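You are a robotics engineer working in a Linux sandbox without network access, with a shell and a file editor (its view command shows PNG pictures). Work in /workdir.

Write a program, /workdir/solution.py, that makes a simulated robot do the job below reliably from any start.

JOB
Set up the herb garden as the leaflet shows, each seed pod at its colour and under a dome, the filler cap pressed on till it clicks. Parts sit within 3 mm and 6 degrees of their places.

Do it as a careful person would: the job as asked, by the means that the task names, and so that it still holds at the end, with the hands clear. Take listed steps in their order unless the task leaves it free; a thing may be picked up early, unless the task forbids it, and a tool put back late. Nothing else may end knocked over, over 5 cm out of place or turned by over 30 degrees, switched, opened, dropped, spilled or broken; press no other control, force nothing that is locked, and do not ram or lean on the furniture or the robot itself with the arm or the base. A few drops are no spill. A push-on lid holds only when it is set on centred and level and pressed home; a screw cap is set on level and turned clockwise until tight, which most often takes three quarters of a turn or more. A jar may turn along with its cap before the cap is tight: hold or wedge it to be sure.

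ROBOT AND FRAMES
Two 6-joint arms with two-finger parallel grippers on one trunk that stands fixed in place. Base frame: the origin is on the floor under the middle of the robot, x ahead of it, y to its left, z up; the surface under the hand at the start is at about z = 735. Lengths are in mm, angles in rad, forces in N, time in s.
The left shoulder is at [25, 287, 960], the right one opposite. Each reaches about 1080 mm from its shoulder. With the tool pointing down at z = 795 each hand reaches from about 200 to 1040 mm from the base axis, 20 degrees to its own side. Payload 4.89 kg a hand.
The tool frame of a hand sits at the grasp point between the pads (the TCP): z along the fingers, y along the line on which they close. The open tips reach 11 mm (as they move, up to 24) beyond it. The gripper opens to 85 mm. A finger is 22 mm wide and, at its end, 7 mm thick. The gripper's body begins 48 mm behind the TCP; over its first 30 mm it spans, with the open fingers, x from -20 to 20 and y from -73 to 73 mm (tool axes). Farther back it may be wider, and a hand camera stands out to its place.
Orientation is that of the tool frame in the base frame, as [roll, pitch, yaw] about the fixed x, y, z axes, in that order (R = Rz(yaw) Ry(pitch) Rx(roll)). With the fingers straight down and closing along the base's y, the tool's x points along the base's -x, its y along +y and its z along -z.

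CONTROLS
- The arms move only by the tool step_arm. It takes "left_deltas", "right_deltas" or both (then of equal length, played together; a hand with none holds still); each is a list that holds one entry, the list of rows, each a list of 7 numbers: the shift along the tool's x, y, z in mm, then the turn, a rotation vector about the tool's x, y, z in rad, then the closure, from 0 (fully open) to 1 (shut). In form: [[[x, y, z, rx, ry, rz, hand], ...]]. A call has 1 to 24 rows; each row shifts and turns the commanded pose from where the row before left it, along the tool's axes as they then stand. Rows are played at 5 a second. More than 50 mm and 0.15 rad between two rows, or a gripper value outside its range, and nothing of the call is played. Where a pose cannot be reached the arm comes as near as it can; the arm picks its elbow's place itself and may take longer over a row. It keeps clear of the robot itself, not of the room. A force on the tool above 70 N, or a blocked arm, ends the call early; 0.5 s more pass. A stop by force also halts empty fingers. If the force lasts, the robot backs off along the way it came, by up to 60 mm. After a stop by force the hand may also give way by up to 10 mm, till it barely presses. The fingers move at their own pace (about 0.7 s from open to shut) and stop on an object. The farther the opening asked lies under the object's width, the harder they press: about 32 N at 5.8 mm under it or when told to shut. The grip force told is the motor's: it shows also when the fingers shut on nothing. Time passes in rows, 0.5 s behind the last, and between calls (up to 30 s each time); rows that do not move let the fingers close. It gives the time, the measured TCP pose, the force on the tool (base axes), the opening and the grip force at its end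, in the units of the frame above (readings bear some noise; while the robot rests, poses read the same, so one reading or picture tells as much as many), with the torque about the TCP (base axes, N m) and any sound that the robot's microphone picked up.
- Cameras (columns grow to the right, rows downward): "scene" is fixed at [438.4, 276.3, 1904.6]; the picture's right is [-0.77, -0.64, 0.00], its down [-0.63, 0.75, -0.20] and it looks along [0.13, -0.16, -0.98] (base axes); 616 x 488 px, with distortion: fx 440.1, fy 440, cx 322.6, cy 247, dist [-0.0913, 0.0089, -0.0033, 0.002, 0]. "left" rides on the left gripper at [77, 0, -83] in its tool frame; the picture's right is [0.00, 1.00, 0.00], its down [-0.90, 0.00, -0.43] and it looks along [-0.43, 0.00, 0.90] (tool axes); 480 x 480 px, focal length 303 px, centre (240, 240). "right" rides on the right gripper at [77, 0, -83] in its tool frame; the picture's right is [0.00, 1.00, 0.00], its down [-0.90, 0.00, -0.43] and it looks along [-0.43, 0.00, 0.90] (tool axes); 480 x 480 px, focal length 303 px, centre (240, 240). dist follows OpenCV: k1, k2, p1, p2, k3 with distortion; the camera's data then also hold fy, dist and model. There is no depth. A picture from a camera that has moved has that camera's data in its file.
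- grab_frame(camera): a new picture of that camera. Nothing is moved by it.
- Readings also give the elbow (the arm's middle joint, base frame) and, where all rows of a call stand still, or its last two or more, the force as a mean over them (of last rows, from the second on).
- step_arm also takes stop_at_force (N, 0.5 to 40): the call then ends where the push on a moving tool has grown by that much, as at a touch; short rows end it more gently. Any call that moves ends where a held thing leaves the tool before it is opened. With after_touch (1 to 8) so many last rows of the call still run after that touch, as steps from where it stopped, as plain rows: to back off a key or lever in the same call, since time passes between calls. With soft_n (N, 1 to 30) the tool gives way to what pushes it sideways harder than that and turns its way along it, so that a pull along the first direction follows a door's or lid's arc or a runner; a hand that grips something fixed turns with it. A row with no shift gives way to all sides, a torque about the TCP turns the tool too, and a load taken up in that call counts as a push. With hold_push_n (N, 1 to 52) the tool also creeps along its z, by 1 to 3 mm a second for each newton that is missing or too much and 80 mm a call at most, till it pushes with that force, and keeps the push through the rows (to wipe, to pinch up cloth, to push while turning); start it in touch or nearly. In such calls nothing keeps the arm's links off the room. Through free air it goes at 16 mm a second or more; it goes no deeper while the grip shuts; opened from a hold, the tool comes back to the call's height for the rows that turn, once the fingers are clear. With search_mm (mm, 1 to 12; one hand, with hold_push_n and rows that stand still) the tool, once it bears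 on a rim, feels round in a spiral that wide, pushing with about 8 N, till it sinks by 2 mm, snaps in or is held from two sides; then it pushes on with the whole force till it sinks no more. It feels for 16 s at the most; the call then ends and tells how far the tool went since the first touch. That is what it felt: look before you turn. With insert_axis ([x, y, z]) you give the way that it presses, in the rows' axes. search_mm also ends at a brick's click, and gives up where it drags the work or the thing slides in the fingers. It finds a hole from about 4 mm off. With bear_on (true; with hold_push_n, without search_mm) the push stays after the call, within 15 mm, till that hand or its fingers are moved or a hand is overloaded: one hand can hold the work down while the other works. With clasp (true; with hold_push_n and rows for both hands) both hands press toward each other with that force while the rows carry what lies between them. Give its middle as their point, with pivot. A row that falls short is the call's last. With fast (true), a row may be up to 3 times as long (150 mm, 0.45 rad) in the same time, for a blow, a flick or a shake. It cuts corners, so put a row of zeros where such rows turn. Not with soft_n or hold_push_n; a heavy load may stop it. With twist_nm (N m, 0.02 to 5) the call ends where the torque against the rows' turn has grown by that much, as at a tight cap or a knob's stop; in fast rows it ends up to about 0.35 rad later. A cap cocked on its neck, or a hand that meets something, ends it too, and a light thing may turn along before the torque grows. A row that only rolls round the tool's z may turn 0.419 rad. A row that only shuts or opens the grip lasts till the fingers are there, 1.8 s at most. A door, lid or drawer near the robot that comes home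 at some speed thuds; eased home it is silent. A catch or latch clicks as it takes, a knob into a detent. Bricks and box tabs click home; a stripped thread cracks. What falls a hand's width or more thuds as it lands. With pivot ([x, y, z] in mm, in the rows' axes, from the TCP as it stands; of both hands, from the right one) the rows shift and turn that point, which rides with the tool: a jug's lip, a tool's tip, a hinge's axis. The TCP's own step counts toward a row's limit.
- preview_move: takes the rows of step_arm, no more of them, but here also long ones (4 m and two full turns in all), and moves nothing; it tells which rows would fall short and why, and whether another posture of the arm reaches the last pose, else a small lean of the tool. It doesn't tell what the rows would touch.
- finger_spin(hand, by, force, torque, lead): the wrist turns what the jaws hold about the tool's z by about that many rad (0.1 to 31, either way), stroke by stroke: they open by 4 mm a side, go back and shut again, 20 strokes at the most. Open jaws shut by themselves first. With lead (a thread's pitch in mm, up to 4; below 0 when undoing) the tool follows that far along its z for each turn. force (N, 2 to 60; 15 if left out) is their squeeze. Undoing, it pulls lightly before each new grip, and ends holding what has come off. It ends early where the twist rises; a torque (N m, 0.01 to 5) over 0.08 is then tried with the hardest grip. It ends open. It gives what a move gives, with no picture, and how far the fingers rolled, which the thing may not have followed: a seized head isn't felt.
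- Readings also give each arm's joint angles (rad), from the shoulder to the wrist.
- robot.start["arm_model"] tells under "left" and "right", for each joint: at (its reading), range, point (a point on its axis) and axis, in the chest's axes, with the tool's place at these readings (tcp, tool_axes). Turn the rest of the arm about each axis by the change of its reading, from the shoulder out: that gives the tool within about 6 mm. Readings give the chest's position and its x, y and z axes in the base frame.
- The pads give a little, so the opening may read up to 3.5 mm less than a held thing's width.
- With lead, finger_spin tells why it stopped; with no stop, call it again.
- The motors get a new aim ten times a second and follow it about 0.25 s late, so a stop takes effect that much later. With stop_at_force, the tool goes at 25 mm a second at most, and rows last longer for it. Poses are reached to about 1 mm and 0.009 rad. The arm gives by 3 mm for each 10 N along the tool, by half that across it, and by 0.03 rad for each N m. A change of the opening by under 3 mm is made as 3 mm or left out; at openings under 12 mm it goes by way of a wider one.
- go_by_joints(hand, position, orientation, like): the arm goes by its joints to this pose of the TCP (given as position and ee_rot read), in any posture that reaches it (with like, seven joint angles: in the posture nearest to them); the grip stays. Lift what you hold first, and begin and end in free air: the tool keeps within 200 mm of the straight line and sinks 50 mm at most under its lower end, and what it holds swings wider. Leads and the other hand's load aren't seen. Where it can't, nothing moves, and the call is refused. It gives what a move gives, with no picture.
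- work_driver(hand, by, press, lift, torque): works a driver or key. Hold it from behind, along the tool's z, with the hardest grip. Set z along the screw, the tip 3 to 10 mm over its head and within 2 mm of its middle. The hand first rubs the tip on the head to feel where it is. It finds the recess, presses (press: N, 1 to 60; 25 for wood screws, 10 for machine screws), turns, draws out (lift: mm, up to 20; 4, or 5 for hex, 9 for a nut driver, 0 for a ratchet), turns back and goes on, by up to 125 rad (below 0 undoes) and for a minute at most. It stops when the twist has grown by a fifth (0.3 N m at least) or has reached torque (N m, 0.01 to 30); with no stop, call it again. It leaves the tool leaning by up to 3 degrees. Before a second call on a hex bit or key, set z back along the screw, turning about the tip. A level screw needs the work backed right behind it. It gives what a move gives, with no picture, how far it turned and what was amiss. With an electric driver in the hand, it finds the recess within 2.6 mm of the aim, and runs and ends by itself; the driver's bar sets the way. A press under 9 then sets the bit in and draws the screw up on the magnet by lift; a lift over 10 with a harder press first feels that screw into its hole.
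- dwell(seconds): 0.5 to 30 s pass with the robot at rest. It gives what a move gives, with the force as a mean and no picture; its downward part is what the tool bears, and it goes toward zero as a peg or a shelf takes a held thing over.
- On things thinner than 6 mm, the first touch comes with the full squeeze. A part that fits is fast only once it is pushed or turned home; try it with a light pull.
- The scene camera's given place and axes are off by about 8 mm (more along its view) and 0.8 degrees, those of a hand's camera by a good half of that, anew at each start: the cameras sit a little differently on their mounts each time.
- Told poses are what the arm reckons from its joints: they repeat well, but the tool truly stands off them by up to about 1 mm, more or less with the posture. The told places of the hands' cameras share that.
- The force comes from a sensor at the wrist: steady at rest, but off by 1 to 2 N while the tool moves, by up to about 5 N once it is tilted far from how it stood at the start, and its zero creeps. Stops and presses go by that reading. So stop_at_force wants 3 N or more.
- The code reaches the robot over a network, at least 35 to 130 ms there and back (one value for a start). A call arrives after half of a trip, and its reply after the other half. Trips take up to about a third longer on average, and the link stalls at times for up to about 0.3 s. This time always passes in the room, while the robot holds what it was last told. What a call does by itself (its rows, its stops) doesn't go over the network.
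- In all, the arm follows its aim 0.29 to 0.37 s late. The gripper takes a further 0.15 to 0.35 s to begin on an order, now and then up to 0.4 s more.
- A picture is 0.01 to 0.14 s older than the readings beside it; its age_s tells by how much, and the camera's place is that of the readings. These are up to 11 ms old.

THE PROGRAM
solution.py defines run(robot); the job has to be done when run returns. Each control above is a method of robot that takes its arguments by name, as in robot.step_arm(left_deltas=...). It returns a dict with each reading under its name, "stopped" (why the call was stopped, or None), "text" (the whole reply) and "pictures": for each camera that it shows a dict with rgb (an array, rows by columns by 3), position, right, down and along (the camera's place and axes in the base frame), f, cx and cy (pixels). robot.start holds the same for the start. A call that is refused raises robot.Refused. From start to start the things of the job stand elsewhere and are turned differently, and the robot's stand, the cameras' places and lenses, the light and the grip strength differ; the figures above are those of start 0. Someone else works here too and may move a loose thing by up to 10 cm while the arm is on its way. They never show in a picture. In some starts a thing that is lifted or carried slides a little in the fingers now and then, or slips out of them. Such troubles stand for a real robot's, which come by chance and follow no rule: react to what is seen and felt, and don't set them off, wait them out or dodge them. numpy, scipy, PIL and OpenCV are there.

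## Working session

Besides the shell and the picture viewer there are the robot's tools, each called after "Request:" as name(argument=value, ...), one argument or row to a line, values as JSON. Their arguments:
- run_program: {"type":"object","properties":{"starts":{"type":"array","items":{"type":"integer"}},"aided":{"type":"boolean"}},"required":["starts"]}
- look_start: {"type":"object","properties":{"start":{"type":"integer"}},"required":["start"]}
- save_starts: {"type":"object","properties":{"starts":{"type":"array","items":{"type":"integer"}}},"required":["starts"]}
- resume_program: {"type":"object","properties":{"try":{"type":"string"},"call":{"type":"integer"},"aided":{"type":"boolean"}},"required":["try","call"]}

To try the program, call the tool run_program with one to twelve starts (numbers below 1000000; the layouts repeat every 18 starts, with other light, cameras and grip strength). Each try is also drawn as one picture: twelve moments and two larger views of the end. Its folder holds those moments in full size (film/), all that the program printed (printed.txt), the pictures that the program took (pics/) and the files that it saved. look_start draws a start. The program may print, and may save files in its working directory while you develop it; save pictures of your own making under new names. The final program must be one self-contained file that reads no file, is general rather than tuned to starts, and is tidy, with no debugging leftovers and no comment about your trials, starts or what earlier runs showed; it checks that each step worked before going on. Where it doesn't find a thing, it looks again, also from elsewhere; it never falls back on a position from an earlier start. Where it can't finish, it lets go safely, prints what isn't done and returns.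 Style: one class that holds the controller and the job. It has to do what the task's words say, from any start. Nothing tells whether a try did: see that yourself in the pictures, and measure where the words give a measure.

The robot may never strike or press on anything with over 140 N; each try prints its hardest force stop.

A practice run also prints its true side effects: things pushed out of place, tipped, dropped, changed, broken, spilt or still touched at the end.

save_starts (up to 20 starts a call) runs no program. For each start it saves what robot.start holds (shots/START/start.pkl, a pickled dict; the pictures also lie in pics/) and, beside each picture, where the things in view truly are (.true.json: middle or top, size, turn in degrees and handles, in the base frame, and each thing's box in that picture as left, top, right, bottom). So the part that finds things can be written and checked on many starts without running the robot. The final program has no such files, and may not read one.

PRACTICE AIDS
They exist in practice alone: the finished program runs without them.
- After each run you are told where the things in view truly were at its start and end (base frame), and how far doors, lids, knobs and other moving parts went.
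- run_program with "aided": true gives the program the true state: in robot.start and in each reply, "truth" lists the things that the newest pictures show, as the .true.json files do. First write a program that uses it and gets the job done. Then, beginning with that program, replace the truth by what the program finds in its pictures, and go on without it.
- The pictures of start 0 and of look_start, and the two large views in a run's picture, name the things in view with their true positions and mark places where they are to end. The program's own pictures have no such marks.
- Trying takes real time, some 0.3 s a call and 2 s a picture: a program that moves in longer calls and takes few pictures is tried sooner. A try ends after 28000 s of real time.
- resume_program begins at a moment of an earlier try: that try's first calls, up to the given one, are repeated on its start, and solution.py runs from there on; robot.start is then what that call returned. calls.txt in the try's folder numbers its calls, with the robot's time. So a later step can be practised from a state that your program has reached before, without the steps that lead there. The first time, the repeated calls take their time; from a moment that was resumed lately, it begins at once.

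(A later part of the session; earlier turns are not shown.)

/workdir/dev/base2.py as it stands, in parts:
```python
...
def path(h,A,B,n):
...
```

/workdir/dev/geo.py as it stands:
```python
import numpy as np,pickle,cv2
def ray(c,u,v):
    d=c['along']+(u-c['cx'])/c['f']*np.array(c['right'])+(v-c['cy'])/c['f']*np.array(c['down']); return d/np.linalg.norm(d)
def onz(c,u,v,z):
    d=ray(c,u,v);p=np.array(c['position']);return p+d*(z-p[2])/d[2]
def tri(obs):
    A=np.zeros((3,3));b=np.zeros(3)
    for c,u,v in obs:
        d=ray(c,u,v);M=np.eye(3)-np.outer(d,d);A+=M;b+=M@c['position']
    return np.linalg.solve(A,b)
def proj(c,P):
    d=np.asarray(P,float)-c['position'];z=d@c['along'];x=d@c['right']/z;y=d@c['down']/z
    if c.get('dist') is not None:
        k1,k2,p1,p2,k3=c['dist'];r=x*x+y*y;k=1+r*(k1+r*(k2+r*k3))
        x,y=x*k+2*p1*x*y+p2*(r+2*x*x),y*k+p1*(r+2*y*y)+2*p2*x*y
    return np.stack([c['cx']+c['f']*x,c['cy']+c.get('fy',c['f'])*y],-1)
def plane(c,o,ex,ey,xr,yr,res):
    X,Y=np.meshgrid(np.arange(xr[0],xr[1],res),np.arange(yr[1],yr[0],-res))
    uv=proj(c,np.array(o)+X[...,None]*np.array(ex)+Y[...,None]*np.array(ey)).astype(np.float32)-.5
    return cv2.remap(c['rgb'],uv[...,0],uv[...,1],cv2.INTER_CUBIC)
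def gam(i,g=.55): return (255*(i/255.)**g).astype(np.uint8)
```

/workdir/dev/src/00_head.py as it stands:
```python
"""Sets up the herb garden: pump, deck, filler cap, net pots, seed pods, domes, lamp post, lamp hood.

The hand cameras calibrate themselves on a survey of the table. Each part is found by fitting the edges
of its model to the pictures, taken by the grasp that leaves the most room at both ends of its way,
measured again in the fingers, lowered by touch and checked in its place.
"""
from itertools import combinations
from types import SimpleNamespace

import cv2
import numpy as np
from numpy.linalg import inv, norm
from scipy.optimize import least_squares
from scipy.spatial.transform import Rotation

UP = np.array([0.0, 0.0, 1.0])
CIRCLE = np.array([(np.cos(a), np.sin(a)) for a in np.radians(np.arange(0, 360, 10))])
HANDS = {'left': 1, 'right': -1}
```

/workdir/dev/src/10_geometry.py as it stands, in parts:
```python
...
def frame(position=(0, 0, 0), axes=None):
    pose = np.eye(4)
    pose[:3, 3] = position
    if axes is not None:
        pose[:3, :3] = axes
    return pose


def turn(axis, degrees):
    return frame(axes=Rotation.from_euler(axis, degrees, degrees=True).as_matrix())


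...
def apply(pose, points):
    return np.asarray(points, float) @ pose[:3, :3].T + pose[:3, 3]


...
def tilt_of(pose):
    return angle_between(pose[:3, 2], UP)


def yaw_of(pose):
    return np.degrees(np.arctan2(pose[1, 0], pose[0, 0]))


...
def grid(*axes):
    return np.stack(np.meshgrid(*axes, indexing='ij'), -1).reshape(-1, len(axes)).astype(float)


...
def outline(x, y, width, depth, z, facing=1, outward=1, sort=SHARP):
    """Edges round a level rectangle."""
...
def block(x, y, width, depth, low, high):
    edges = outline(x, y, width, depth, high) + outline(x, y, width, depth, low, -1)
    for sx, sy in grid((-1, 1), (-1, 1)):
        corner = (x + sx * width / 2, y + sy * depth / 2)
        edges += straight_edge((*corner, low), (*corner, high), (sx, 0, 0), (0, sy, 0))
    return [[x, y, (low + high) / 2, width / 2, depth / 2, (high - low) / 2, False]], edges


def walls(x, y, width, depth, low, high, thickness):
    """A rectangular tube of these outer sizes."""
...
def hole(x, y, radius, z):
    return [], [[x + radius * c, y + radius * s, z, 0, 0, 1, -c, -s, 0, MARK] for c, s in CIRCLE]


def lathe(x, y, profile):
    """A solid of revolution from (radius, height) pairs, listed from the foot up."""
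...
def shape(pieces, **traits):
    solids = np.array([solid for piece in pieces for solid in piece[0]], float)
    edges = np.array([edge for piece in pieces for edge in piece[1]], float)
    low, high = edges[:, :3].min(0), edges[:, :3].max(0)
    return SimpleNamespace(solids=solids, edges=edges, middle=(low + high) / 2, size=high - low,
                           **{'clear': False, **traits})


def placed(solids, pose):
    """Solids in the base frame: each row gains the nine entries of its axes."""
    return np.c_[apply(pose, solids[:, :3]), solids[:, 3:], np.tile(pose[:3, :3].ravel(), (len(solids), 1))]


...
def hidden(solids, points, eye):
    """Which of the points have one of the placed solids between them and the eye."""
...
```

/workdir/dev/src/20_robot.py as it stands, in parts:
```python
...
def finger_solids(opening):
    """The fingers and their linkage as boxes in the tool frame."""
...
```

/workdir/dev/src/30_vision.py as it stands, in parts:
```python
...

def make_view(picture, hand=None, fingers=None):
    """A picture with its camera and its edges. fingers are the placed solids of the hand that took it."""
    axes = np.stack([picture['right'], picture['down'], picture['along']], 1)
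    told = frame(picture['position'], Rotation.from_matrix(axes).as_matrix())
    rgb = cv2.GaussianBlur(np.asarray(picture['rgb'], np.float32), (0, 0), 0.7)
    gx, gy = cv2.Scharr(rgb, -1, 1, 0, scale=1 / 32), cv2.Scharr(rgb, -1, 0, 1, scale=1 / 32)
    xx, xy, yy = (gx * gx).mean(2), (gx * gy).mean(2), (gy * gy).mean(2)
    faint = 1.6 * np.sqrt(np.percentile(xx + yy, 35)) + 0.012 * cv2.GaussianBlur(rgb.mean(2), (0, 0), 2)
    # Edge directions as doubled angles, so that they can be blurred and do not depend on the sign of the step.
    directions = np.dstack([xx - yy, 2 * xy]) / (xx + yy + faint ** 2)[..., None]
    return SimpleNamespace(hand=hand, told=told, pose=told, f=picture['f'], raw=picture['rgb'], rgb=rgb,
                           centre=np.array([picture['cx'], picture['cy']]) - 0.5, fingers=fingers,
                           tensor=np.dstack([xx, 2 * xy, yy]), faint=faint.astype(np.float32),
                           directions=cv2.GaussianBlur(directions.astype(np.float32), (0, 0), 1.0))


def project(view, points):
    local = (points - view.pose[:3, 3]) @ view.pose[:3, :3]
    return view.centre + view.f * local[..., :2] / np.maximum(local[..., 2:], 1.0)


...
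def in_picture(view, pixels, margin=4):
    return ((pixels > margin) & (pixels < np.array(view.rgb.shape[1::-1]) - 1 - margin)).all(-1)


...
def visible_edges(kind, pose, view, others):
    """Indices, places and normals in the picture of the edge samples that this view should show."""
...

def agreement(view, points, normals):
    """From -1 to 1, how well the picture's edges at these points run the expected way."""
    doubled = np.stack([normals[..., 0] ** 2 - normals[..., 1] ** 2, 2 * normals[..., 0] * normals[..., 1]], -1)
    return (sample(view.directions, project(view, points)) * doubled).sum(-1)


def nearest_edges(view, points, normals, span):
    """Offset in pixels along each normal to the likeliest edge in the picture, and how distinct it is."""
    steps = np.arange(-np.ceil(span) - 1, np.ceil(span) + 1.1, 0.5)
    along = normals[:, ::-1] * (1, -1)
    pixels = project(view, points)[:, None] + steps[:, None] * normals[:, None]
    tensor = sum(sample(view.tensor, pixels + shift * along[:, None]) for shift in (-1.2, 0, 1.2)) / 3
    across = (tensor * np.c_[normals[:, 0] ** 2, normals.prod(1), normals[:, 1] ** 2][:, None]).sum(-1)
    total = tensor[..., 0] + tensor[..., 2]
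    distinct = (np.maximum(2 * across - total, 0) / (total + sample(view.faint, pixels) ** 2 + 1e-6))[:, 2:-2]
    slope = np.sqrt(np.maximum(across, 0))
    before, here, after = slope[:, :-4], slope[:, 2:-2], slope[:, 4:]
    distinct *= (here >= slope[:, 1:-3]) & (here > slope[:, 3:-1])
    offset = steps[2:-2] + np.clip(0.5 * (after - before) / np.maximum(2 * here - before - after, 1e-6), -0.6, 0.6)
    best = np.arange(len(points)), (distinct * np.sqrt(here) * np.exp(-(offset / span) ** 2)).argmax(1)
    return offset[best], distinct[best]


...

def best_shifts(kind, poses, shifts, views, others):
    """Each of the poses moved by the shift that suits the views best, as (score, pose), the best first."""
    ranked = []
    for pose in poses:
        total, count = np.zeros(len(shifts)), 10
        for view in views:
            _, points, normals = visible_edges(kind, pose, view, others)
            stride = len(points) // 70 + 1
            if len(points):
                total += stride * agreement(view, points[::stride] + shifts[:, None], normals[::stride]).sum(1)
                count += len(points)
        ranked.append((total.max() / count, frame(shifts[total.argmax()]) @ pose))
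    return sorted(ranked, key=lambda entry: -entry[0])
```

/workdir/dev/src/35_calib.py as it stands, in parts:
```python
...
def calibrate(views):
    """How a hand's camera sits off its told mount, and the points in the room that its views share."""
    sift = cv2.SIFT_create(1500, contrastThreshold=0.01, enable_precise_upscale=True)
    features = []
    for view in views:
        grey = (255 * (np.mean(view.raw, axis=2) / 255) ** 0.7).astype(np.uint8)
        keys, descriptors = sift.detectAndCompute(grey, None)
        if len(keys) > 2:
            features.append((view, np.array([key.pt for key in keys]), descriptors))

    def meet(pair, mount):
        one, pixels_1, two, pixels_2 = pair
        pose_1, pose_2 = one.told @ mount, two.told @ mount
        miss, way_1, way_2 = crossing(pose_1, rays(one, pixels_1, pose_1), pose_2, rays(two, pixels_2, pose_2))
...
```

```bash
cd /workdir && cat dev/base2.py dev/dims.py dev/dims2.py dev/mont.py
```

```text
import numpy as np, pickle, cv2
from scipy.spatial.transform import Rotation as Rot
UP=np.array([0,0,1.])
def unit(v): return v/np.linalg.norm(v)
def frame(p=(0,0,0),R=np.eye(3)):
    T=np.eye(4);T[:3,:3]=R;T[:3,3]=p;return T
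def turn(axis,deg): return frame(R=Rot.from_euler(axis,deg,degrees=True).as_matrix())
def down(p,yaw=0,tilt=0): return frame(p)@turn('z',yaw)@turn('y',180-tilt)
def wrist(h,p,z):
    s=1 if h=='left' else -1
    W=p-242*z-np.array([60,420*s,960]); th=np.arctan2(W[1],W[0])+s*np.arcsin(134/np.hypot(*W[:2]))
    r=np.array([np.cos(th),np.sin(th),0]);n=np.cross(UP,r);a=unit(np.cross(z,n));W=W-100*a
    return a,np.hypot(W@r,W[2])
def path(h,A,B,n):
    ro=[np.arctan2(a@T[:3,1],-a@T[:3,0]) for T in(A,B) for a in[wrist(h,T[:3,3],T[:3,2])[0]]]
    out=[]
    for t in np.linspace(0,1,n+1):
        M=A*(1-t)+B*t;z=unit(M[:3,2]);a,_=wrist(h,M[:3,3],z);q=ro[0]*(1-t)+ro[1]*t
        x=-a*np.cos(q)-np.cross(z,a)*np.sin(q)
        out.append(frame(M[:3,3],np.stack([x,np.cross(z,x),z],1)))
    assert np.allclose(out[0],A,atol=1e-3)
    return out
class B:
    def __init__(s,robot):
        s.r=robot; s.st=robot.start; s.grip={'left':0,'right':0}; s.pics={}
        s.cmd={h:s.pose(h) for h in s.grip}
    def pose(s,h): return frame(s.st[h+'_position'],Rot.from_euler('xyz',s.st[h+'_ee_rot']).as_matrix())
    def move(s,h,T,g=None,**kw):
        if g is not None: s.grip[h]=g
        n=1
        while 1:
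            P=path(h,s.cmd[h],T,n); D=[np.linalg.inv(a)@b for a,b in zip(P,P[1:])]
            rows=np.array([[*d[:3,3],*Rot.from_matrix(d[:3,:3]).as_rotvec(),s.grip[h]] for d in D])
            k=max(np.linalg.norm(rows[:,:3],axis=1).max()/48,np.linalg.norm(rows[:,3:6],axis=1).max()/.145)
            if k<=1:break
            n=int(np.ceil(n*k))
        rows=rows.tolist()+[[0]*6+[s.grip[h]]]*(2 if g is None else 6)
        for i in range(0,len(rows),24):
            s.st=s.r.step_arm(**{h+'_deltas':[rows[i:i+24]]},**kw)
            if s.st['stopped']: print('stopped',s.st['stopped']);break
        s.cmd[h]=T
        if np.linalg.norm(s.pose(h)[:3,3]-T[:3,3])>3: print('short',T[:3,3],s.st['text']); s.cmd[h]=s.pose(h)
        return s.st
    def snap(s,h,name):
        o=s.r.grab_frame(camera=h); s.pics[name]=dict(o['pictures'][h],hand=h,tcp=s.pose(h) if h!='scene' else None,cmd=s.cmd.get(h),width=s.st.get(h+'_grip_width'),q=s.st.get(h+'_joint angles'),truth=o.get('truth')); return o
    def save(s): pickle.dump(s.pics,open('pics.pkl','wb'))
    def view(s,h,tgt,dist,yaw,tilt,name,row=170,zmin=0):
        T=down((0,0,0),yaw,tilt);R=T[:3,:3]
        a=np.radians(25.5)+np.arctan((row-240)/303)
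        d=R@np.array([-np.sin(a),0,np.cos(a)])
        p=np.array(tgt)-d*dist-R@np.array([77,0,-83]); p[2]=max(p[2],zmin)
        while wrist(h,p,R[:,2])[1]>795: p[:2]+=10*unit(np.array([60,420 if h=='left' else -420])-p[:2])
        s.move(h,frame(p,R)); return s.snap(h,name)
import pickle,sys,glob
for f in ['00_head','10_geometry','20_robot','30_vision']: exec(open(f'src/{f}.py').read())
from mont import mont
from geo import gam
np.set_printoptions(suppress=True,precision=2,linewidth=200)
P=pickle.load(open('cal004.pkl','rb'))
V={k:make_view(c,None,placed(finger_solids(85)+[0,0,0,1.5,1.5,1.5,0],frame(*c['tcp']))) for k,c in P.items()}
NONE=np.zeros((0,16))
def at(x,y,z,yaw): return frame((x,y,z))@turn('z',yaw)
F4=np.diag([5,5,5,0,0,.1])[:,[0,1,2,5]]; F6=np.diag([5,5,5,.1,.1,.1]);F3=F4[:,[0,1,3]]
ims=[]
def draw(kind,pose,v,size=460):
    _,p,n=visible_edges(kind,pose,v,NONE); uv=project(v,p); c=(uv.min(0)+uv.max(0))/2; s=size/((uv.max(0)-uv.min(0)).max()+20)
    im=cv2.warpAffine(gam(v.raw,.7),np.array([[s,0,size/2-s*c[0]],[0,s,size/2-s*c[1]]]),(size,size),flags=cv2.INTER_CUBIC)
    for q in (uv-c)*s+size/2: cv2.circle(im,tuple(np.round(q*8).astype(int)),8,(255,0,0),-1,cv2.LINE_AA,3)
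    ims.append(im)
def solve(name,build,d,insts,free,show=1):
    keys=list(d); x=np.array([d[k] for k in keys],float); x0=x.copy(); B=lambda x:shape(build(SimpleNamespace(**dict(zip(keys,x)))))
    poses=[fit(B(x),p,[V[k] for k in ks],NONE,free) for p,ks in insts]; nf=free.shape[1]
    for span in (4,4,3,3,3,2,2,2,2,1.5,1.5,1.5):
        K=B(x); dK=[B(x+1e-5*e) for e in np.eye(len(x))]; J=[];r=[];w=[]
        for i,(_,ks) in enumerate(insts):
            for k in ks:
                v=V[k]; idx,p,n=visible_edges(K,poses[i],v,NONE)
                if not len(p):continue
                o,ds=nearest_edges(v,p,n,span); uv=project(v,p)
                sh=np.stack([((project(v,p+a)-uv)*n).sum(1) for a in np.eye(3)],1)
                j=np.zeros((len(p),len(x)+nf*len(insts)))
                for m,k2 in enumerate(dK): j[:,m]=(((k2.edges[idx,:3]-K.edges[idx,:3])/1e-5)@poses[i][:3,:3].T*sh).sum(1)
                j[:,len(x)+nf*i:len(x)+nf*(i+1)]=np.c_[sh,np.cross(p-poses[i][:3,3],sh)]@free
                J.append(j);r.append(o);w.append(ds/(1+(o/span*2)**2)**2)
        J=np.vstack(J);r=np.concatenate(r);w=np.concatenate(w)
        s=np.linalg.solve(J.T*w@J+.3*np.eye(J.shape[1]),J.T@(w*r)); x+=s[:len(x)]
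        poses=[nudged(p,free@s[len(x)+nf*i:len(x)+nf*(i+1)],p[:3,3]) for i,p in enumerate(poses)]
    print(name,{k:round(float(a),1) for k,a in zip(keys,x)})
    for p,(_,ks) in zip(poses,insts): print('   ',p[:3,3],round(yaw_of(p),1),round(tilt_of(p),1),np.array(match(B(x),p,[V[k] for k in ks],NONE)))
    for k in insts[0][1][:show]: draw(B(x),poses[0],V[k])
if __name__=='__main__':
  solve('tank',lambda d:[walls(0,0,d.w,d.d,0,d.h,d.t),walls(0,d.sy,d.sw,d.sd,0,d.sh,d.st),walls(0,d.fy,d.fw,d.fd,d.fl,d.fh,d.ft),block(0,0,d.w-2*d.t,d.d-2*d.t,0,d.fl),block(d.lx+4,0,8,112,d.fl,d.lh),block(-d.lx-4,0,8,112,d.fl,d.lh)],
    dict(w=260,d=120,h=76,t=4,sy=74,sw=42,sd=26,sh=76,st=5,fy=33,fw=48,fd=38,fl=4,fh=16,ft=3,lx=120,lh=70),[(at(657.7,5.7,735,-10),['tank0','tank3','tank1','tank2','tank4'])],F3,2)
  solve('deck',lambda d:[block(0,0,d.w,d.d,0,d.h),lathe(0,d.ny,[(d.nr,d.h),(d.nr,d.nh)]),hole(0,d.ny,d.ni,d.nh)]+[hole(d.p*i,d.hy,d.hr,d.h) for i in range(-2,3)]+[([],outline(d.p*i,d.sy,d.sw,d.sd,d.sh)) for i in range(-2,3)],
    dict(w=250,d=110,h=6,ny=39,nr=14,nh=24,ni=9.3,p=48,hy=-12,hr=15.5,sy=-39.5,sw=38,sd=8,sh=6),[(at(787,361,739,-84),['deck0','deck1','deck2','pump3','pot0'])],F3)
  solve('pump',lambda d:[block(0,0,d.w,d.d,0,d.h),lathe(0,0,[(d.r,d.h),(d.r,d.H)])],dict(w=40,d=30,h=34,r=5,H=44),[(at(624,420,739,112),['pump1','pump0','pump2','pump3','pump4','pot0'])],F3)
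  solve('cap',lambda d:[lathe(0,0,[(d.r,0),(d.r,d.h)])],dict(r=17.5,h=13),[(at(620,224,739,0),['pot1','cap0','cap1','pump4'])],F3)
  solve('pot',lambda d:[lathe(0,0,[(d.r0,24),(d.r1,d.z),(d.R,d.z),(d.R,d.h)]),hole(0,0,d.ri,d.h)],dict(r0=13.5,r1=15,z=38,R=19,h=52,ri=13),[(at(x,y,739,0),['pot1','pot0','pump1','pump3','pump0']) for x,y in((671,350),(676,297),(666,402))],F3)
  solve('pod',lambda d:[lathe(0,0,[(d.r0,24),(d.r1,d.z),(d.R,d.z),(d.R,d.h)])],dict(r0=9,r1=10.3,z=45,R=11.3,h=60),[(at(x,y,739,0),['pod0','pod1','dome0','dome1']) for x,y in((665,-272),(668,-219),(663,-324))],F3)
  solve('dome',lambda d:[lathe(0,0,[(d.r0,0),(d.r1,22),(d.r2,28),(15,d.z3),(8,d.z4)])],dict(r0=22.5,r1=22,r2=20.5,z3=33,z4=35.5),[(at(x,y,739,0),['dome1','dome0','pod1','pod0']) for x,y in((570,-215),(603,-269),(565,-320))],F3,2)
  solve('hood',lambda d:[walls(0,0,d.sw,d.sd,0,d.sh,d.st),block(0,d.by,d.bw,d.bd,0,d.bh),block(0,(d.by+d.bd/2-d.sd/2)/2,d.aw,-d.by-d.bd/2-d.sd/2,0,d.ah),hole(d.dx,d.by,d.dr,d.bh)],dict(sw=34,sd=22,sh=28,st=5,by=-86,bw=234,bd=50,bh=14,aw=32,ah=12,dx=96,dr=6),[(at(834,-279,739,-92),['hood0','hood1','hood2','hood3','pod1'])],F3,2)
  po=at(598,476,754,89)@turn('y',93.5)@turn('z',90)
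  solve('post',lambda d:[block(0,0,d.w,d.d,0,d.h),block(0,0,d.tw,d.td,d.h,d.H)],dict(w=30,d=14,h=172,tw=22,td=10,H=198),[(po,['post1','post0','pump0','pump1','pump2','pump3','pump4'])],F6)
  mont(ims,4)
from dims import *
import json
exec(open('src/35_calib.py').read())
def load(s):
    P=pickle.load(open(f'../runs/{"005" if s==0 else "006"}_start{s}/pics.pkl','rb'))
    W={k:make_view(c,c['hand'],placed(finger_solids(85)+[0,0,0,1.5,1.5,1.5,0],c['tcp'])) for k,c in P.items() if k!='scene' and k[0]!='g'}
    pts=[]
    for h in HANDS:
        vs=[v for v in W.values() if v.hand==h]; m,p=calibrate(vs); pts.append(p)
        for v in vs: v.pose=v.told@m
    tr=json.load(open(f'../shots/{s}/pics/000_scene.true.json'))['things']
    return W,np.vstack(pts),tr
if __name__=='__main__':
  for s in (0,7,4):
    W,pts,tr=load(s); V.clear();V.update(W)
    g=lambda n:[t for t in tr if n in t['name']][0]
    D=at(*g('deck')['centre'][:2],735,g('deck')['yaw']); E=at(*g('dill')['centre'][:2],735,g('dill')['yaw'])
    for F,k in((D,'sl3'),(E,'sr3')):
        G=grid(np.arange(-170,170),np.arange(-290,200),[9]); im=sample(V[k].rgb,project(V[k],apply(F,G))).reshape(340,490,3)
        m=cv2.morphologyEx(((im[...,0]<1.5*im[...,2])&(im[...,0]<80)).astype(np.uint8),cv2.MORPH_OPEN,np.ones((3,3)))
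        xs=np.flatnonzero(m.sum(1)>130)-170; ys=np.flatnonzero(m[110:230].mean(0)>.8)-290; print(xs[[0,-1]],ys[[0,-1]])
        if s==0: globals()[k]=ys[[0,-1]]
    cy=sl3.mean()
    solve('trayA',lambda d:[walls(0,0,d.w,d.d,0,d.h,d.t),block(0,0,d.w-2*d.t,d.d-2*d.t,0,4)[:1]+([],),block(0,d.ry,d.rw,d.rd,4,d.rh),walls(d.hx,d.hy,d.hw,d.hd,4,d.hh,d.ht)],dict(w=284,d=np.ptp(sl3),h=11,t=3,ry=-119-cy,rw=254,rd=37,rh=27,hx=-95,hy=-205-cy,hw=40,hd=24,hh=33,ht=4),[(D@frame((0,cy,0)),['sl3','sl0','sl1','sl2','sl4'])],F3)
    cy=sr3.mean()
    solve('trayB',lambda d:[walls(0,0,d.w,d.d,0,d.h,d.t),block(0,0,d.w-2*d.t,d.d-2*d.t,0,4)[:1]+([],),block(0,d.ry,d.rw,d.rd,4,d.rh)],dict(w=272,d=np.ptp(sr3),h=11,t=3,ry=-cy,rw=254,rd=37,rh=27),[(E@frame((0,cy,0)),['sr3','sr0','sr1','sr2','sr4'])],F3)
    for ax in((0,1),(0,2)):
      im=np.zeros((460,460,3),np.uint8); t=np.array(g('tank')['centre']);t[2]=735
      for p in pts-t: cv2.circle(im,(int(230+p[ax[0]]/2.2),int(230-p[ax[1]]/2.2)),1,(255,255,0) if p[2]>85 else (90,90,255),-1)
      ims.append(im)
  mont(ims,4,.8)
import sys,pickle,numpy as np,cv2
from PIL import Image
def mont(ims,cols,scale=1,out='/tmp/m.png',labels=None):
    ims=[cv2.resize(np.ascontiguousarray(i),None,fx=scale,fy=scale,interpolation=cv2.INTER_CUBIC if scale>=1 else cv2.INTER_AREA) for i in ims]
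    h=max(i.shape[0] for i in ims);w=max(i.shape[1] for i in ims)
    rows=-(-len(ims)//cols); M=np.zeros((rows*h,cols*w,3),np.uint8)
    for k,i in enumerate(ims):
        if i.ndim==2: i=np.dstack([i]*3)
        if labels: cv2.putText(i,str(labels[k]),(4,14),0,.5,(255,255,0),1)
        M[k//cols*h:k//cols*h+i.shape[0],k%cols*w:k%cols*w+i.shape[1]]=i
    Image.fromarray(M).save(out)
if __name__=='__main__':
    P=pickle.load(open(sys.argv[1]+'/pics.pkl','rb'))
    ks=sys.argv[4:] or list(P)
    mont([(255*(P[k]['rgb'][::-1,::-1]/255.)**.7).astype(np.uint8) for k in ks],int(sys.argv[2]),float(sys.argv[3]),labels=ks)
```

View /workdir/start0/pics/000_scene.png

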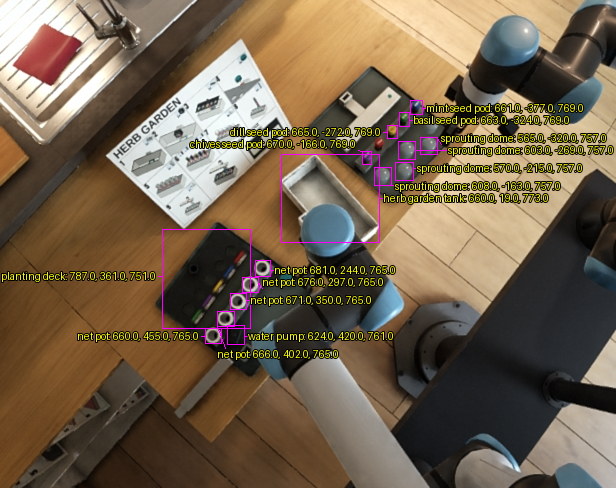

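```bash
cd /workdir/dev && python mont.py ../runs/006_start4 6 0.62 && cat ../solution.py | tail -40 && cat ../tr.py && python ../tr.py 4
```

```text
        rows=rows.tolist()+[[0]*6+[s.grip[h]]]*(2 if g is None else 6)
        for i in range(0,len(rows),24):
            s.st=s.r.step_arm(**{h+'_deltas':[rows[i:i+24]]},**kw)
            if s.st['stopped']: print('stopped',s.st['stopped']);break
        s.cmd[h]=T
        if np.linalg.norm(s.pose(h)[:3,3]-T[:3,3])>3: print('short',T[:3,3],s.st['text']); s.cmd[h]=s.pose(h)
        return s.st
    def snap(s,h,name):
        o=s.r.grab_frame(camera=h); s.pics[name]=dict(o['pictures'][h],hand=h,tcp=s.pose(h) if h!='scene' else None,cmd=s.cmd.get(h),width=s.st.get(h+'_grip_width'),q=s.st.get(h+'_joint angles'),truth=o.get('truth')); return o
    def save(s): pickle.dump(s.pics,open('pics.pkl','wb'))
    def view(s,h,tgt,dist,yaw,tilt,name,row=170,zmin=0):
        T=down((0,0,0),yaw,tilt);R=T[:3,:3]
        a=np.radians(25.5)+np.arctan((row-240)/303)
        d=R@np.array([-np.sin(a),0,np.cos(a)])
        p=np.array(tgt)-d*dist-R@np.array([77,0,-83]); p[2]=max(p[2],zmin)
        while wrist(h,p,R[:,2])[1]>795: p[:2]+=10*unit(np.array([60,420 if h=='left' else -420])-p[:2])
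        s.move(h,frame(p,R)); return s.snap(h,name)
def run(robot):
    b=B(robot); tr=robot.start['truth']
    g=lambda n:np.array([t['centre'] for t in tr if n in t['name']])
    for i,x in enumerate((740,420)):
        for h,y in(('left',270),('right',-230)):
            b.move(h,down((x,y,1150)));b.snap(h,f'o{h[0]}{i}')
    C={'left':g('deck')[0]+[-85,0,0],'right':np.median(g('pod'),0)+[20,0,-15]}
    for h,s in(('left',1),('right',-1)):
        o='right' if h=='left' else 'left'
        b.move(o,down((400,-s*480,1150)))
        for i,(yaw,tilt) in enumerate([(0,15),(90*s,10),(0,-12),(0,-33),(-90*s,10)]):
            b.view(h,C[h],370,yaw,tilt,f's{h[0]}{i}',zmin=990)
        b.view(h,g('tank')[0],330,-70*s,10,f't{h[0]}0',zmin=990)
        b.view(h,g('tank')[0],330,0,0,f't{h[0]}1',zmin=990)
    b.move('right',down((400,-480,1150)))
    b.snap('scene','scene')
    if abs(g('tank')[0][0]-660)<1:
        b.move('right',down((560,-150,1100),90))
        for i,c in enumerate((0,.4,.65,1)):
            b.move('right',b.cmd['right'],g=c)
            b.view('left',(560,-150,1130),280,-90,60,f'g{i}',row=260)
        b.move('right',down((560,-150,1100),0),g=.5); b.snap('left','g4')
    b.save()
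import json,sys,glob
for s in sys.argv[1:]:
    print('== start',s)
    seen={}
    for c in ['scene','left','right']:
        d=json.load(open(f'shots/{s}/pics/000_{c}.true.json'))
        ex={k:v for k,v in d.items() if k not in('things','time_s')}
        if ex: print(ex)
        for t in d['things']:
            t=dict(t); t.pop('box',None)
            seen[json.dumps(t)]=t
    for t in sorted(seen.values(),key=lambda t:t['name']): print('  ',*t.values())
== start 4Traceback (most recent call last):
  File "/workdir/dev/../tr.py", line 6, in <module>
    d=json.load(open(f'shots/{s}/pics/000_{c}.true.json'))
                ~~~~^^^^^^^^^^^^^^^^^^^^^^^^^^^^^^^^^^^^^
FileNotFoundError: [Errno 2] No such file or directory: 'shots/4/pics/000_scene.true.json'
```

View /tmp/m.png

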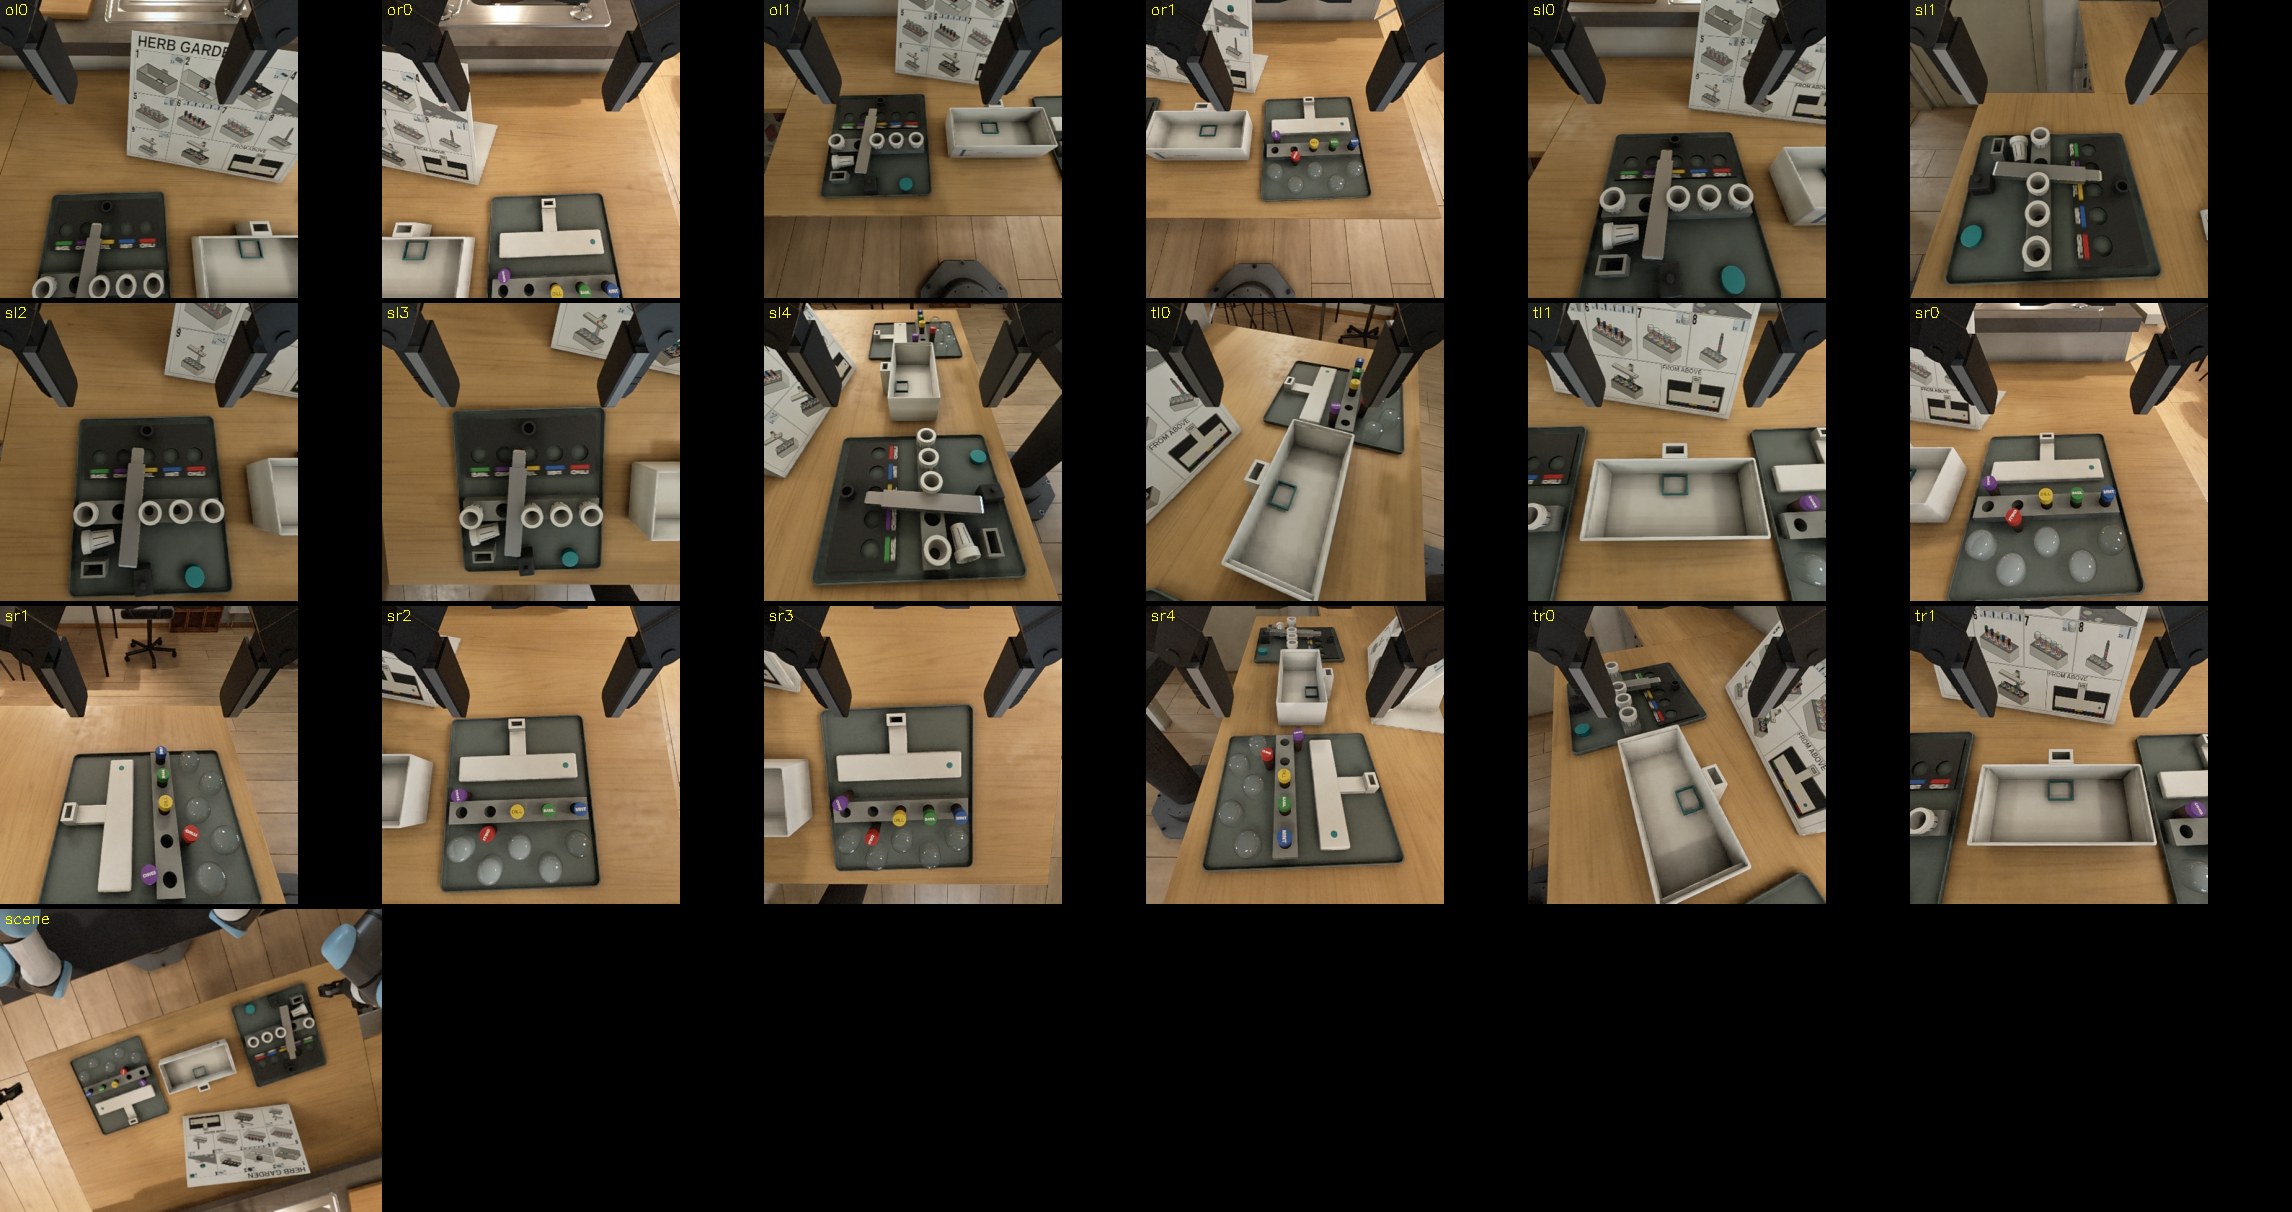

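```bash
cd /workdir/dev && cat > src/25_kit.py <<'EOF'
# ---------------------------------------------------------------- the kit
# Origins lie in the middle of the underside. period is the turn in degrees after which a part looks the same.
HOLES = [(48 * i, -11.8) for i in range(-2, 3)]
STRIPS = [(48 * i, -39.8) for i in range(-2, 3)]


def tray(rack_y, *fittings):
    rim = walls(0, 0, 280, 326, 0, 13, 4)[0], block(0, 0, 280, 326, 0, 13)[1]
    floor = block(0, 0, 272, 318, 0, 4)[0], []
    return shape([rim, floor, block(0, rack_y, 256, 40, 4, 26), *fittings], name='tray', period=360)


TRAYS = {'left': tray(-26, walls(-95, -115, 40, 24, 4, 33, 4.3)), 'right': tray(-30.5)}
TANK = shape([walls(0, 0, 259, 118.6, 0, 76, 2.1), walls(0, 74.4, 41, 26.4, 0, 76, 5.2),
              walls(0, 33.2, 47.4, 37.3, 3, 16.5, 2.7), block(0, 0, 255, 114.5, 0, 3),
              block(124.4, 0, 6, 114, 3, 70.6), block(-124.4, 0, 6, 114, 3, 70.6)], name='tank', period=360)
PUMP = shape([block(0, 0, 39.4, 29.7, 0, 33), lathe(0, 0, [(4.7, 33), (4.7, 43.5)])], name='pump', period=180)
DECK = shape([block(0, 0, 250, 110, 0, 5), lathe(0, 37.2, [(13, 5), (13, 23.5)]), hole(0, 37.2, 8.8, 23.5),
              *(hole(x, y, 15.8, 5) for x, y in HOLES), *(([], outline(x, y, 36.3, 7.6, 5.3, sort=MARK))
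                                                          for x, y in STRIPS)], name='deck', period=360)
CAP = shape([lathe(0, 0, [(16.5, 0), (16.5, 13.1)])], name='filler cap', period=0)
POT = shape([lathe(0, 0, [(11.8, 0), (13.8, 20), (15.8, 39.9), (19.1, 39.9), (19.1, 52)]), hole(0, 0, 13.3, 52)],
            name='net pot', period=0)
POD = shape([lathe(0, 0, [(7.5, 0), (9.3, 23), (11.2, 46), (11.2, 60)])], name='seed pod', period=0)
DOME = shape([lathe(0, 0, [(22, 0), (21.2, 22), (20.1, 28), (15, 34.3), (8, 36)])], name='dome', period=0, clear=True)
POST = shape([block(0, 0, 30, 14, 0, 173), block(0, 0, 22, 9.5, 173, 198)], name='lamp post', period=180)
HOOD = shape([walls(0, 0, 33, 21, 0, 28, 5.3), block(0, -87.2, 234, 49.2, 0, 13.3), block(0, -36.5, 32.6, 52, 0, 12.6),
              hole(95.9, -87.2, 5.6, 13.3)], name='lamp hood', period=360)


EOF
python - <<'EOF'
import re
s=open('/workdir/dev/src/30_vision.py').read()
a=s.index('def make_view'); b=s.index('def project')
s=s[:a]+'''def edge_maps(rgb, blur):
    """A picture's gradient tensor, the slope that counts as faint in it, and the directions of its edges."""
    rgb = cv2.GaussianBlur(rgb, (0, 0), blur)
    gx, gy = cv2.Scharr(rgb, -1, 1, 0, scale=1 / 32), cv2.Scharr(rgb, -1, 0, 1, scale=1 / 32)
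    xx, xy, yy = (gx * gx).mean(2), (gx * gy).mean(2), (gy * gy).mean(2)
    faint = 1.6 * float(np.percentile(xx + yy, 35)) ** 0.5 + 0.012 * cv2.GaussianBlur(rgb.mean(2), (0, 0), 2)
    # Directions are doubled angles, so that they can be blurred and do not depend on the sign of the step.
    directions = np.dstack([xx - yy, 2 * xy]) / (xx + yy + faint ** 2)[..., None]
    return np.dstack([xx, 2 * xy, yy]), faint, cv2.GaussianBlur(directions, (0, 0), 1.0)


def make_view(picture, hand, fingers):
    """A picture with its camera and its edges. fingers are the placed solids of the hand that took it."""
    axes = np.stack([picture['right'], picture['down'], picture['along']], 1)
    told = frame(picture['position'], Rotation.from_matrix(axes).as_matrix())
    rgb = np.asarray(picture['rgb'], np.float32)
    tensor, faint, directions = edge_maps(rgb, 0.7)
    return SimpleNamespace(hand=hand, told=told, pose=told, f=picture['f'], rgb=rgb, fingers=fingers,
                           centre=np.array([picture['cx'], picture['cy']]) - 0.5, tensor=tensor, faint=faint,
                           fine=directions, coarse=edge_maps(rgb, 1.8)[2])


'''+s[b:]
a=s.index('def agreement'); b=s.index('def nearest_edges')
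s=s[:a]+s[b:]
a=s.index('def best_shifts')
s=s[:a]+'''def shift_scores(kind, pose, shifts, views, coarse=False):
    """For each shift of a pose, from -1 to 1, how well the pictures' edges run along the thing's."""
    total, count = np.zeros(len(shifts)), 10
    for view in views:
        _, points, normals = visible_edges(kind, pose, view, NOTHING)
        if len(points):
            stride = len(points) // 60 + 1
            x, y, z = (np.float32(a)[:, None] + np.float32(b) for a, b in
                       zip(apply(inv(view.pose), points[::stride]).T, (shifts @ view.pose[:3, :3]).T))
            scale = np.float32(view.f) / np.maximum(z, 1)
            found = cv2.remap(view.coarse if coarse else view.fine, x * scale + np.float32(view.centre[0]),
                              y * scale + np.float32(view.centre[1]), cv2.INTER_LINEAR)
            nx, ny = np.float32(normals[::stride]).T
            total += stride * ((nx * nx - ny * ny) @ found[..., 0] + 2 * nx * ny @ found[..., 1])
            count += len(points)
    return total / count


def views_of(point, views, count):
    """The nearest of the views that have this point in sight."""
    showing = [view for view in views if in_picture(view, project(view, point), 15)
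               and not hidden(view.fingers, point[None], view.pose[:3, 3])[0]]
    return sorted(showing, key=lambda view: norm(view.pose[:3, 3] - point))[:count]


def search(kind, rests, low, high, floor, views, count):
    """The likeliest poses of a thing that rests in one of these ways between two corners of an area."""
    reach = max(norm(apply(rest, kind.edges[:, :3])[:, :2], axis=1).max() for rest in rests)
    step = 5 if reach > 80 else 2
    attitudes = [turn('z', yaw) @ rest for rest in rests for yaw in
                 np.arange(0, min(kind.period, 180) + 0.1 if tilt_of(rest) < 1 else 360, np.degrees(2 * step / reach))]
    shifts = grid(*[step * np.arange(-15, 16)] * 2, [0])
    cells = grid(*(np.arange(a + 15 * step, b + 15 * step, 31 * step) for a, b in zip(low, high)), [floor])
    scores = np.array([[shift_scores(kind, frame(cell) @ attitude, shifts, near, step > 2) for attitude in attitudes]
                       for cell, near in ((cell, views_of(cell, views, 4)) for cell in cells)])
    places, best, poses = cells[:, None] + shifts, scores.max(1), []
    for _ in range(count):
        cell, shift = np.unravel_index(best.argmax(), best.shape)
        poses.append((best.max(), frame(places[cell, shift]) @ attitudes[scores[cell, :, shift].argmax()]))
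        best[norm(places - places[cell, shift], axis=-1) < 6 * step] = -1
    return poses


'''
open('/workdir/dev/src/30_vision.py','w').write(s)
s=open('/workdir/dev/src/35_calib.py').read().replace('np.mean(view.raw, axis=2)','view.rgb.mean(2)')
open('/workdir/dev/src/35_calib.py','w').write(s)
s=open('/workdir/dev/src/00_head.py').read().replace("HANDS = {'left': 1, 'right': -1}\n","HANDS = {'left': 1, 'right': -1}\nNOTHING = np.zeros((0, 16))\n")
open('/workdir/dev/src/00_head.py','w').write(s)
EOF
cat > off.py <<'EOF'
import os; os.environ['OMP_NUM_THREADS']='1'; os.environ['OPENBLAS_NUM_THREADS']='1'
import pickle,sys,glob,json,time
for f in sorted(glob.glob('/workdir/dev/src/*.py')): exec(compile(open(f).read(),f,'exec'))
cv2.setNumThreads(1)
from mont import mont
np.set_printoptions(suppress=True,precision=2,linewidth=200)
gam=lambda im,g=.7:(255*(np.clip(im,0,255)/255.)**g).astype(np.uint8)
def at(x,y,z,yaw): return frame((x,y,z))@turn('z',yaw)
F4=np.diag([5,5,5,0,0,.1])[:,[0,1,2,5]]; F6=np.diag([5,5,5,.1,.1,.1]);F3=F4[:,[0,1,3]]
def crop(kind,pose,v,size=460,others=NOTHING,pad=20):
    _,p,n=visible_edges(kind,pose,v,others); uv=project(v,p); a=project(v,apply(pose,kind.edges[:,:3])).clip(0,480); c=(a.min(0)+a.max(0))/2; s=size/((a.max(0)-a.min(0)).max()+pad)
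    im=cv2.warpAffine(gam(v.rgb),np.array([[s,0,size/2-s*c[0]],[0,s,size/2-s*c[1]]]),(size,size),flags=cv2.INTER_CUBIC)
    for q in (uv-c)*s+size/2: cv2.circle(im,tuple(np.round(q*8).astype(int)),8,(255,0,0),-1,cv2.LINE_AA,3)
    return im[::-1,::-1].copy()
def overlay(things,v,s=2):
    im=cv2.resize(gam(v.rgb),None,fx=s,fy=s,interpolation=cv2.INTER_CUBIC)
    for i,(kind,pose) in enumerate(things):
        _,p,n=visible_edges(kind,pose,v,NOTHING)
        for q in (project(v,p)+.5)*s-.5: cv2.circle(im,tuple(np.round(q*8).astype(int)),6,[(255,0,0),(0,255,0),(255,0,255),(0,255,255)][i%4],-1,cv2.LINE_AA,3)
    return im[::-1,::-1].copy()
def load(s,cal=True):
    P=pickle.load(open(f'/workdir/runs/{"005" if s==0 else "006"}_start{s}/pics.pkl','rb'))
    W={k:make_view(c,c['hand'],placed(finger_solids(85)+[0,0,0,1.5,1.5,1.5,0],c['tcp'])) for k,c in P.items() if k!='scene' and k[0]!='g'}
    f=f'/tmp/cal{s}.pkl'
    if not os.path.exists(f): pickle.dump({h:calibrate([v for v in W.values() if v.hand==h]) for h in HANDS},open(f,'wb'))
    C=pickle.load(open(f,'rb'))
    if cal:
        for v in W.values(): v.pose=v.told@C[v.hand][0]
    tr=json.load(open(f'/workdir/shots/{s}/pics/000_scene.true.json'))['things']
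    return W,np.vstack([c[1] for c in C.values()]),tr
def ps(p): return f'({p[0,3]:.1f},{p[1,3]:.1f},{p[2,3]:.1f} y{yaw_of(p):.1f} t{tilt_of(p):.1f})'
EOF
cat > t1.py <<'EOF'
from off import *
for s in map(int,sys.argv[1:]):
    W,pts,tr=load(s,False)
    out=f'== {s}\n'
    for h,sg in HANDS.items():
        t=time.time()
        vs=[W[f'o{h[0]}0'],W[f'o{h[0]}1']]
        c=search(TRAYS[h],[frame()],(250,sg*320-230),(1000,sg*320+230),735,vs,3)
        out+=f'{h} {time.time()-t:.1f}s '+' '.join(f'{a:.2f}{ps(p)}' for a,p in c)+'\n'
    W,pts,tr=load(s); t=time.time()
    c=search(TANK,[frame()],(250,-230),(1000,230),735,list(W.values()),3)
    out+=f'tank {time.time()-t:.1f}s '+' '.join(f'{a:.2f}{ps(p)}' for a,p in c)+str([(t['centre'],t['yaw']) for t in tr if 'tank' in t['name']])
    print(out,flush=True)
EOF
python t1.py 0 1 2 & python t1.py 7 8 9; wait
```

```text
== 0
left 4.6s 0.35(345.0,420.0,735.0 y0.0 t0.0) 0.34(640.0,345.0,735.0 y96.0 t0.0) 0.33(700.0,345.0,735.0 y96.0 t0.0)
right 3.0s 0.55(705.0,-265.0,735.0 y85.3 t0.0) 0.45(640.0,-265.0,735.0 y88.0 t0.0) 0.41(675.0,-265.0,735.0 y85.3 t0.0)
tank 11.0s 0.44(655.0,5.0,735.0 y169.0 t0.0) 0.27(710.0,0.0,735.0 y173.0 t0.0) 0.26(625.0,10.0,735.0 y169.0 t0.0)[([660.0, 19.0, 773.0], -10.0)]
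== 7
left 4.1s 0.39(470.0,315.0,735.0 y88.0 t0.0) 0.36(415.0,320.0,735.0 y90.7 t0.0) 0.35(320.0,300.0,735.0 y98.7 t0.0)
right 2.9s 0.48(395.0,-310.0,735.0 y85.3 t0.0) 0.47(435.0,-315.0,735.0 y88.0 t0.0) 0.45(475.0,-315.0,735.0 y85.3 t0.0)
tank 13.0s 0.56(425.0,20.0,735.0 y177.0 t0.0) 0.35(390.0,20.0,735.0 y0.0 t0.0) 0.26(455.0,20.0,735.0 y0.0 t0.0)[([422.0, 5.0, 773.0], 179.0)]
== 1
left 4.2s 0.40(745.0,310.0,735.0 y88.0 t0.0) 0.39(695.0,315.0,735.0 y88.0 t0.0) 0.34(380.0,285.0,735.0 y0.0 t0.0)
right 2.8s 0.42(760.0,-320.0,735.0 y90.7 t0.0) 0.41(685.0,-325.0,735.0 y93.3 t0.0) 0.39(385.0,-445.0,735.0 y2.7 t0.0)
tank 10.1s 0.61(700.0,5.0,735.0 y173.0 t0.0) 0.30(670.0,10.0,735.0 y173.0 t0.0) 0.26(755.0,0.0,735.0 y173.0 t0.0)[([699.0, -7.0, 773.0], 173.0)]
== 8
left 4.2s 0.41(395.0,455.0,735.0 y90.7 t0.0) 0.38(445.0,455.0,735.0 y88.0 t0.0) 0.35(315.0,455.0,735.0 y88.0 t0.0)
right 2.7s 0.59(395.0,-170.0,735.0 y93.3 t0.0) 0.49(470.0,-160.0,735.0 y93.3 t0.0) 0.47(435.0,-165.0,735.0 y90.7 t0.0)
tank 12.7s 0.45(355.0,145.0,735.0 y80.5 t0.0) 0.31(350.0,115.0,735.0 y80.5 t0.0) 0.27(345.0,85.0,735.0 y80.5 t0.0)[([371.0, 142.0, 773.0], -102.0)]
== 2
left 3.6s 0.38(400.0,150.0,735.0 y0.0 t0.0) 0.37(400.0,480.0,735.0 y0.0 t0.0) 0.36(745.0,375.0,735.0 y88.0 t0.0)
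right 2.7s 0.49(745.0,-230.0,735.0 y88.0 t0.0) 0.45(690.0,-235.0,735.0 y88.0 t0.0) 0.38(385.0,-320.0,735.0 y0.0 t0.0)
tank 11.0s 0.43(770.0,80.0,735.0 y92.5 t0.0) 0.25(650.0,70.0,735.0 y92.5 t0.0) 0.25(640.0,-220.0,735.0 y88.5 t0.0)[([781.0, 80.0, 773.0], -89.0)]
== 9
left 3.8s 0.36(555.0,345.0,735.0 y93.3 t0.0) 0.35(605.0,340.0,735.0 y96.0 t0.0) 0.32(440.0,310.0,735.0 y101.3 t0.0)
right 2.9s 0.50(585.0,-250.0,735.0 y96.0 t0.0) 0.48(535.0,-260.0,735.0 y93.3 t0.0) 0.39(420.0,-270.0,735.0 y90.7 t0.0)
tank 12.1s 0.48(610.0,45.0,735.0 y96.5 t0.0) 0.26(715.0,65.0,735.0 y96.5 t0.0) 0.26(605.0,75.0,735.0 y96.5 t0.0)[([622.0, 46.0, 773.0], -84.0)]
```

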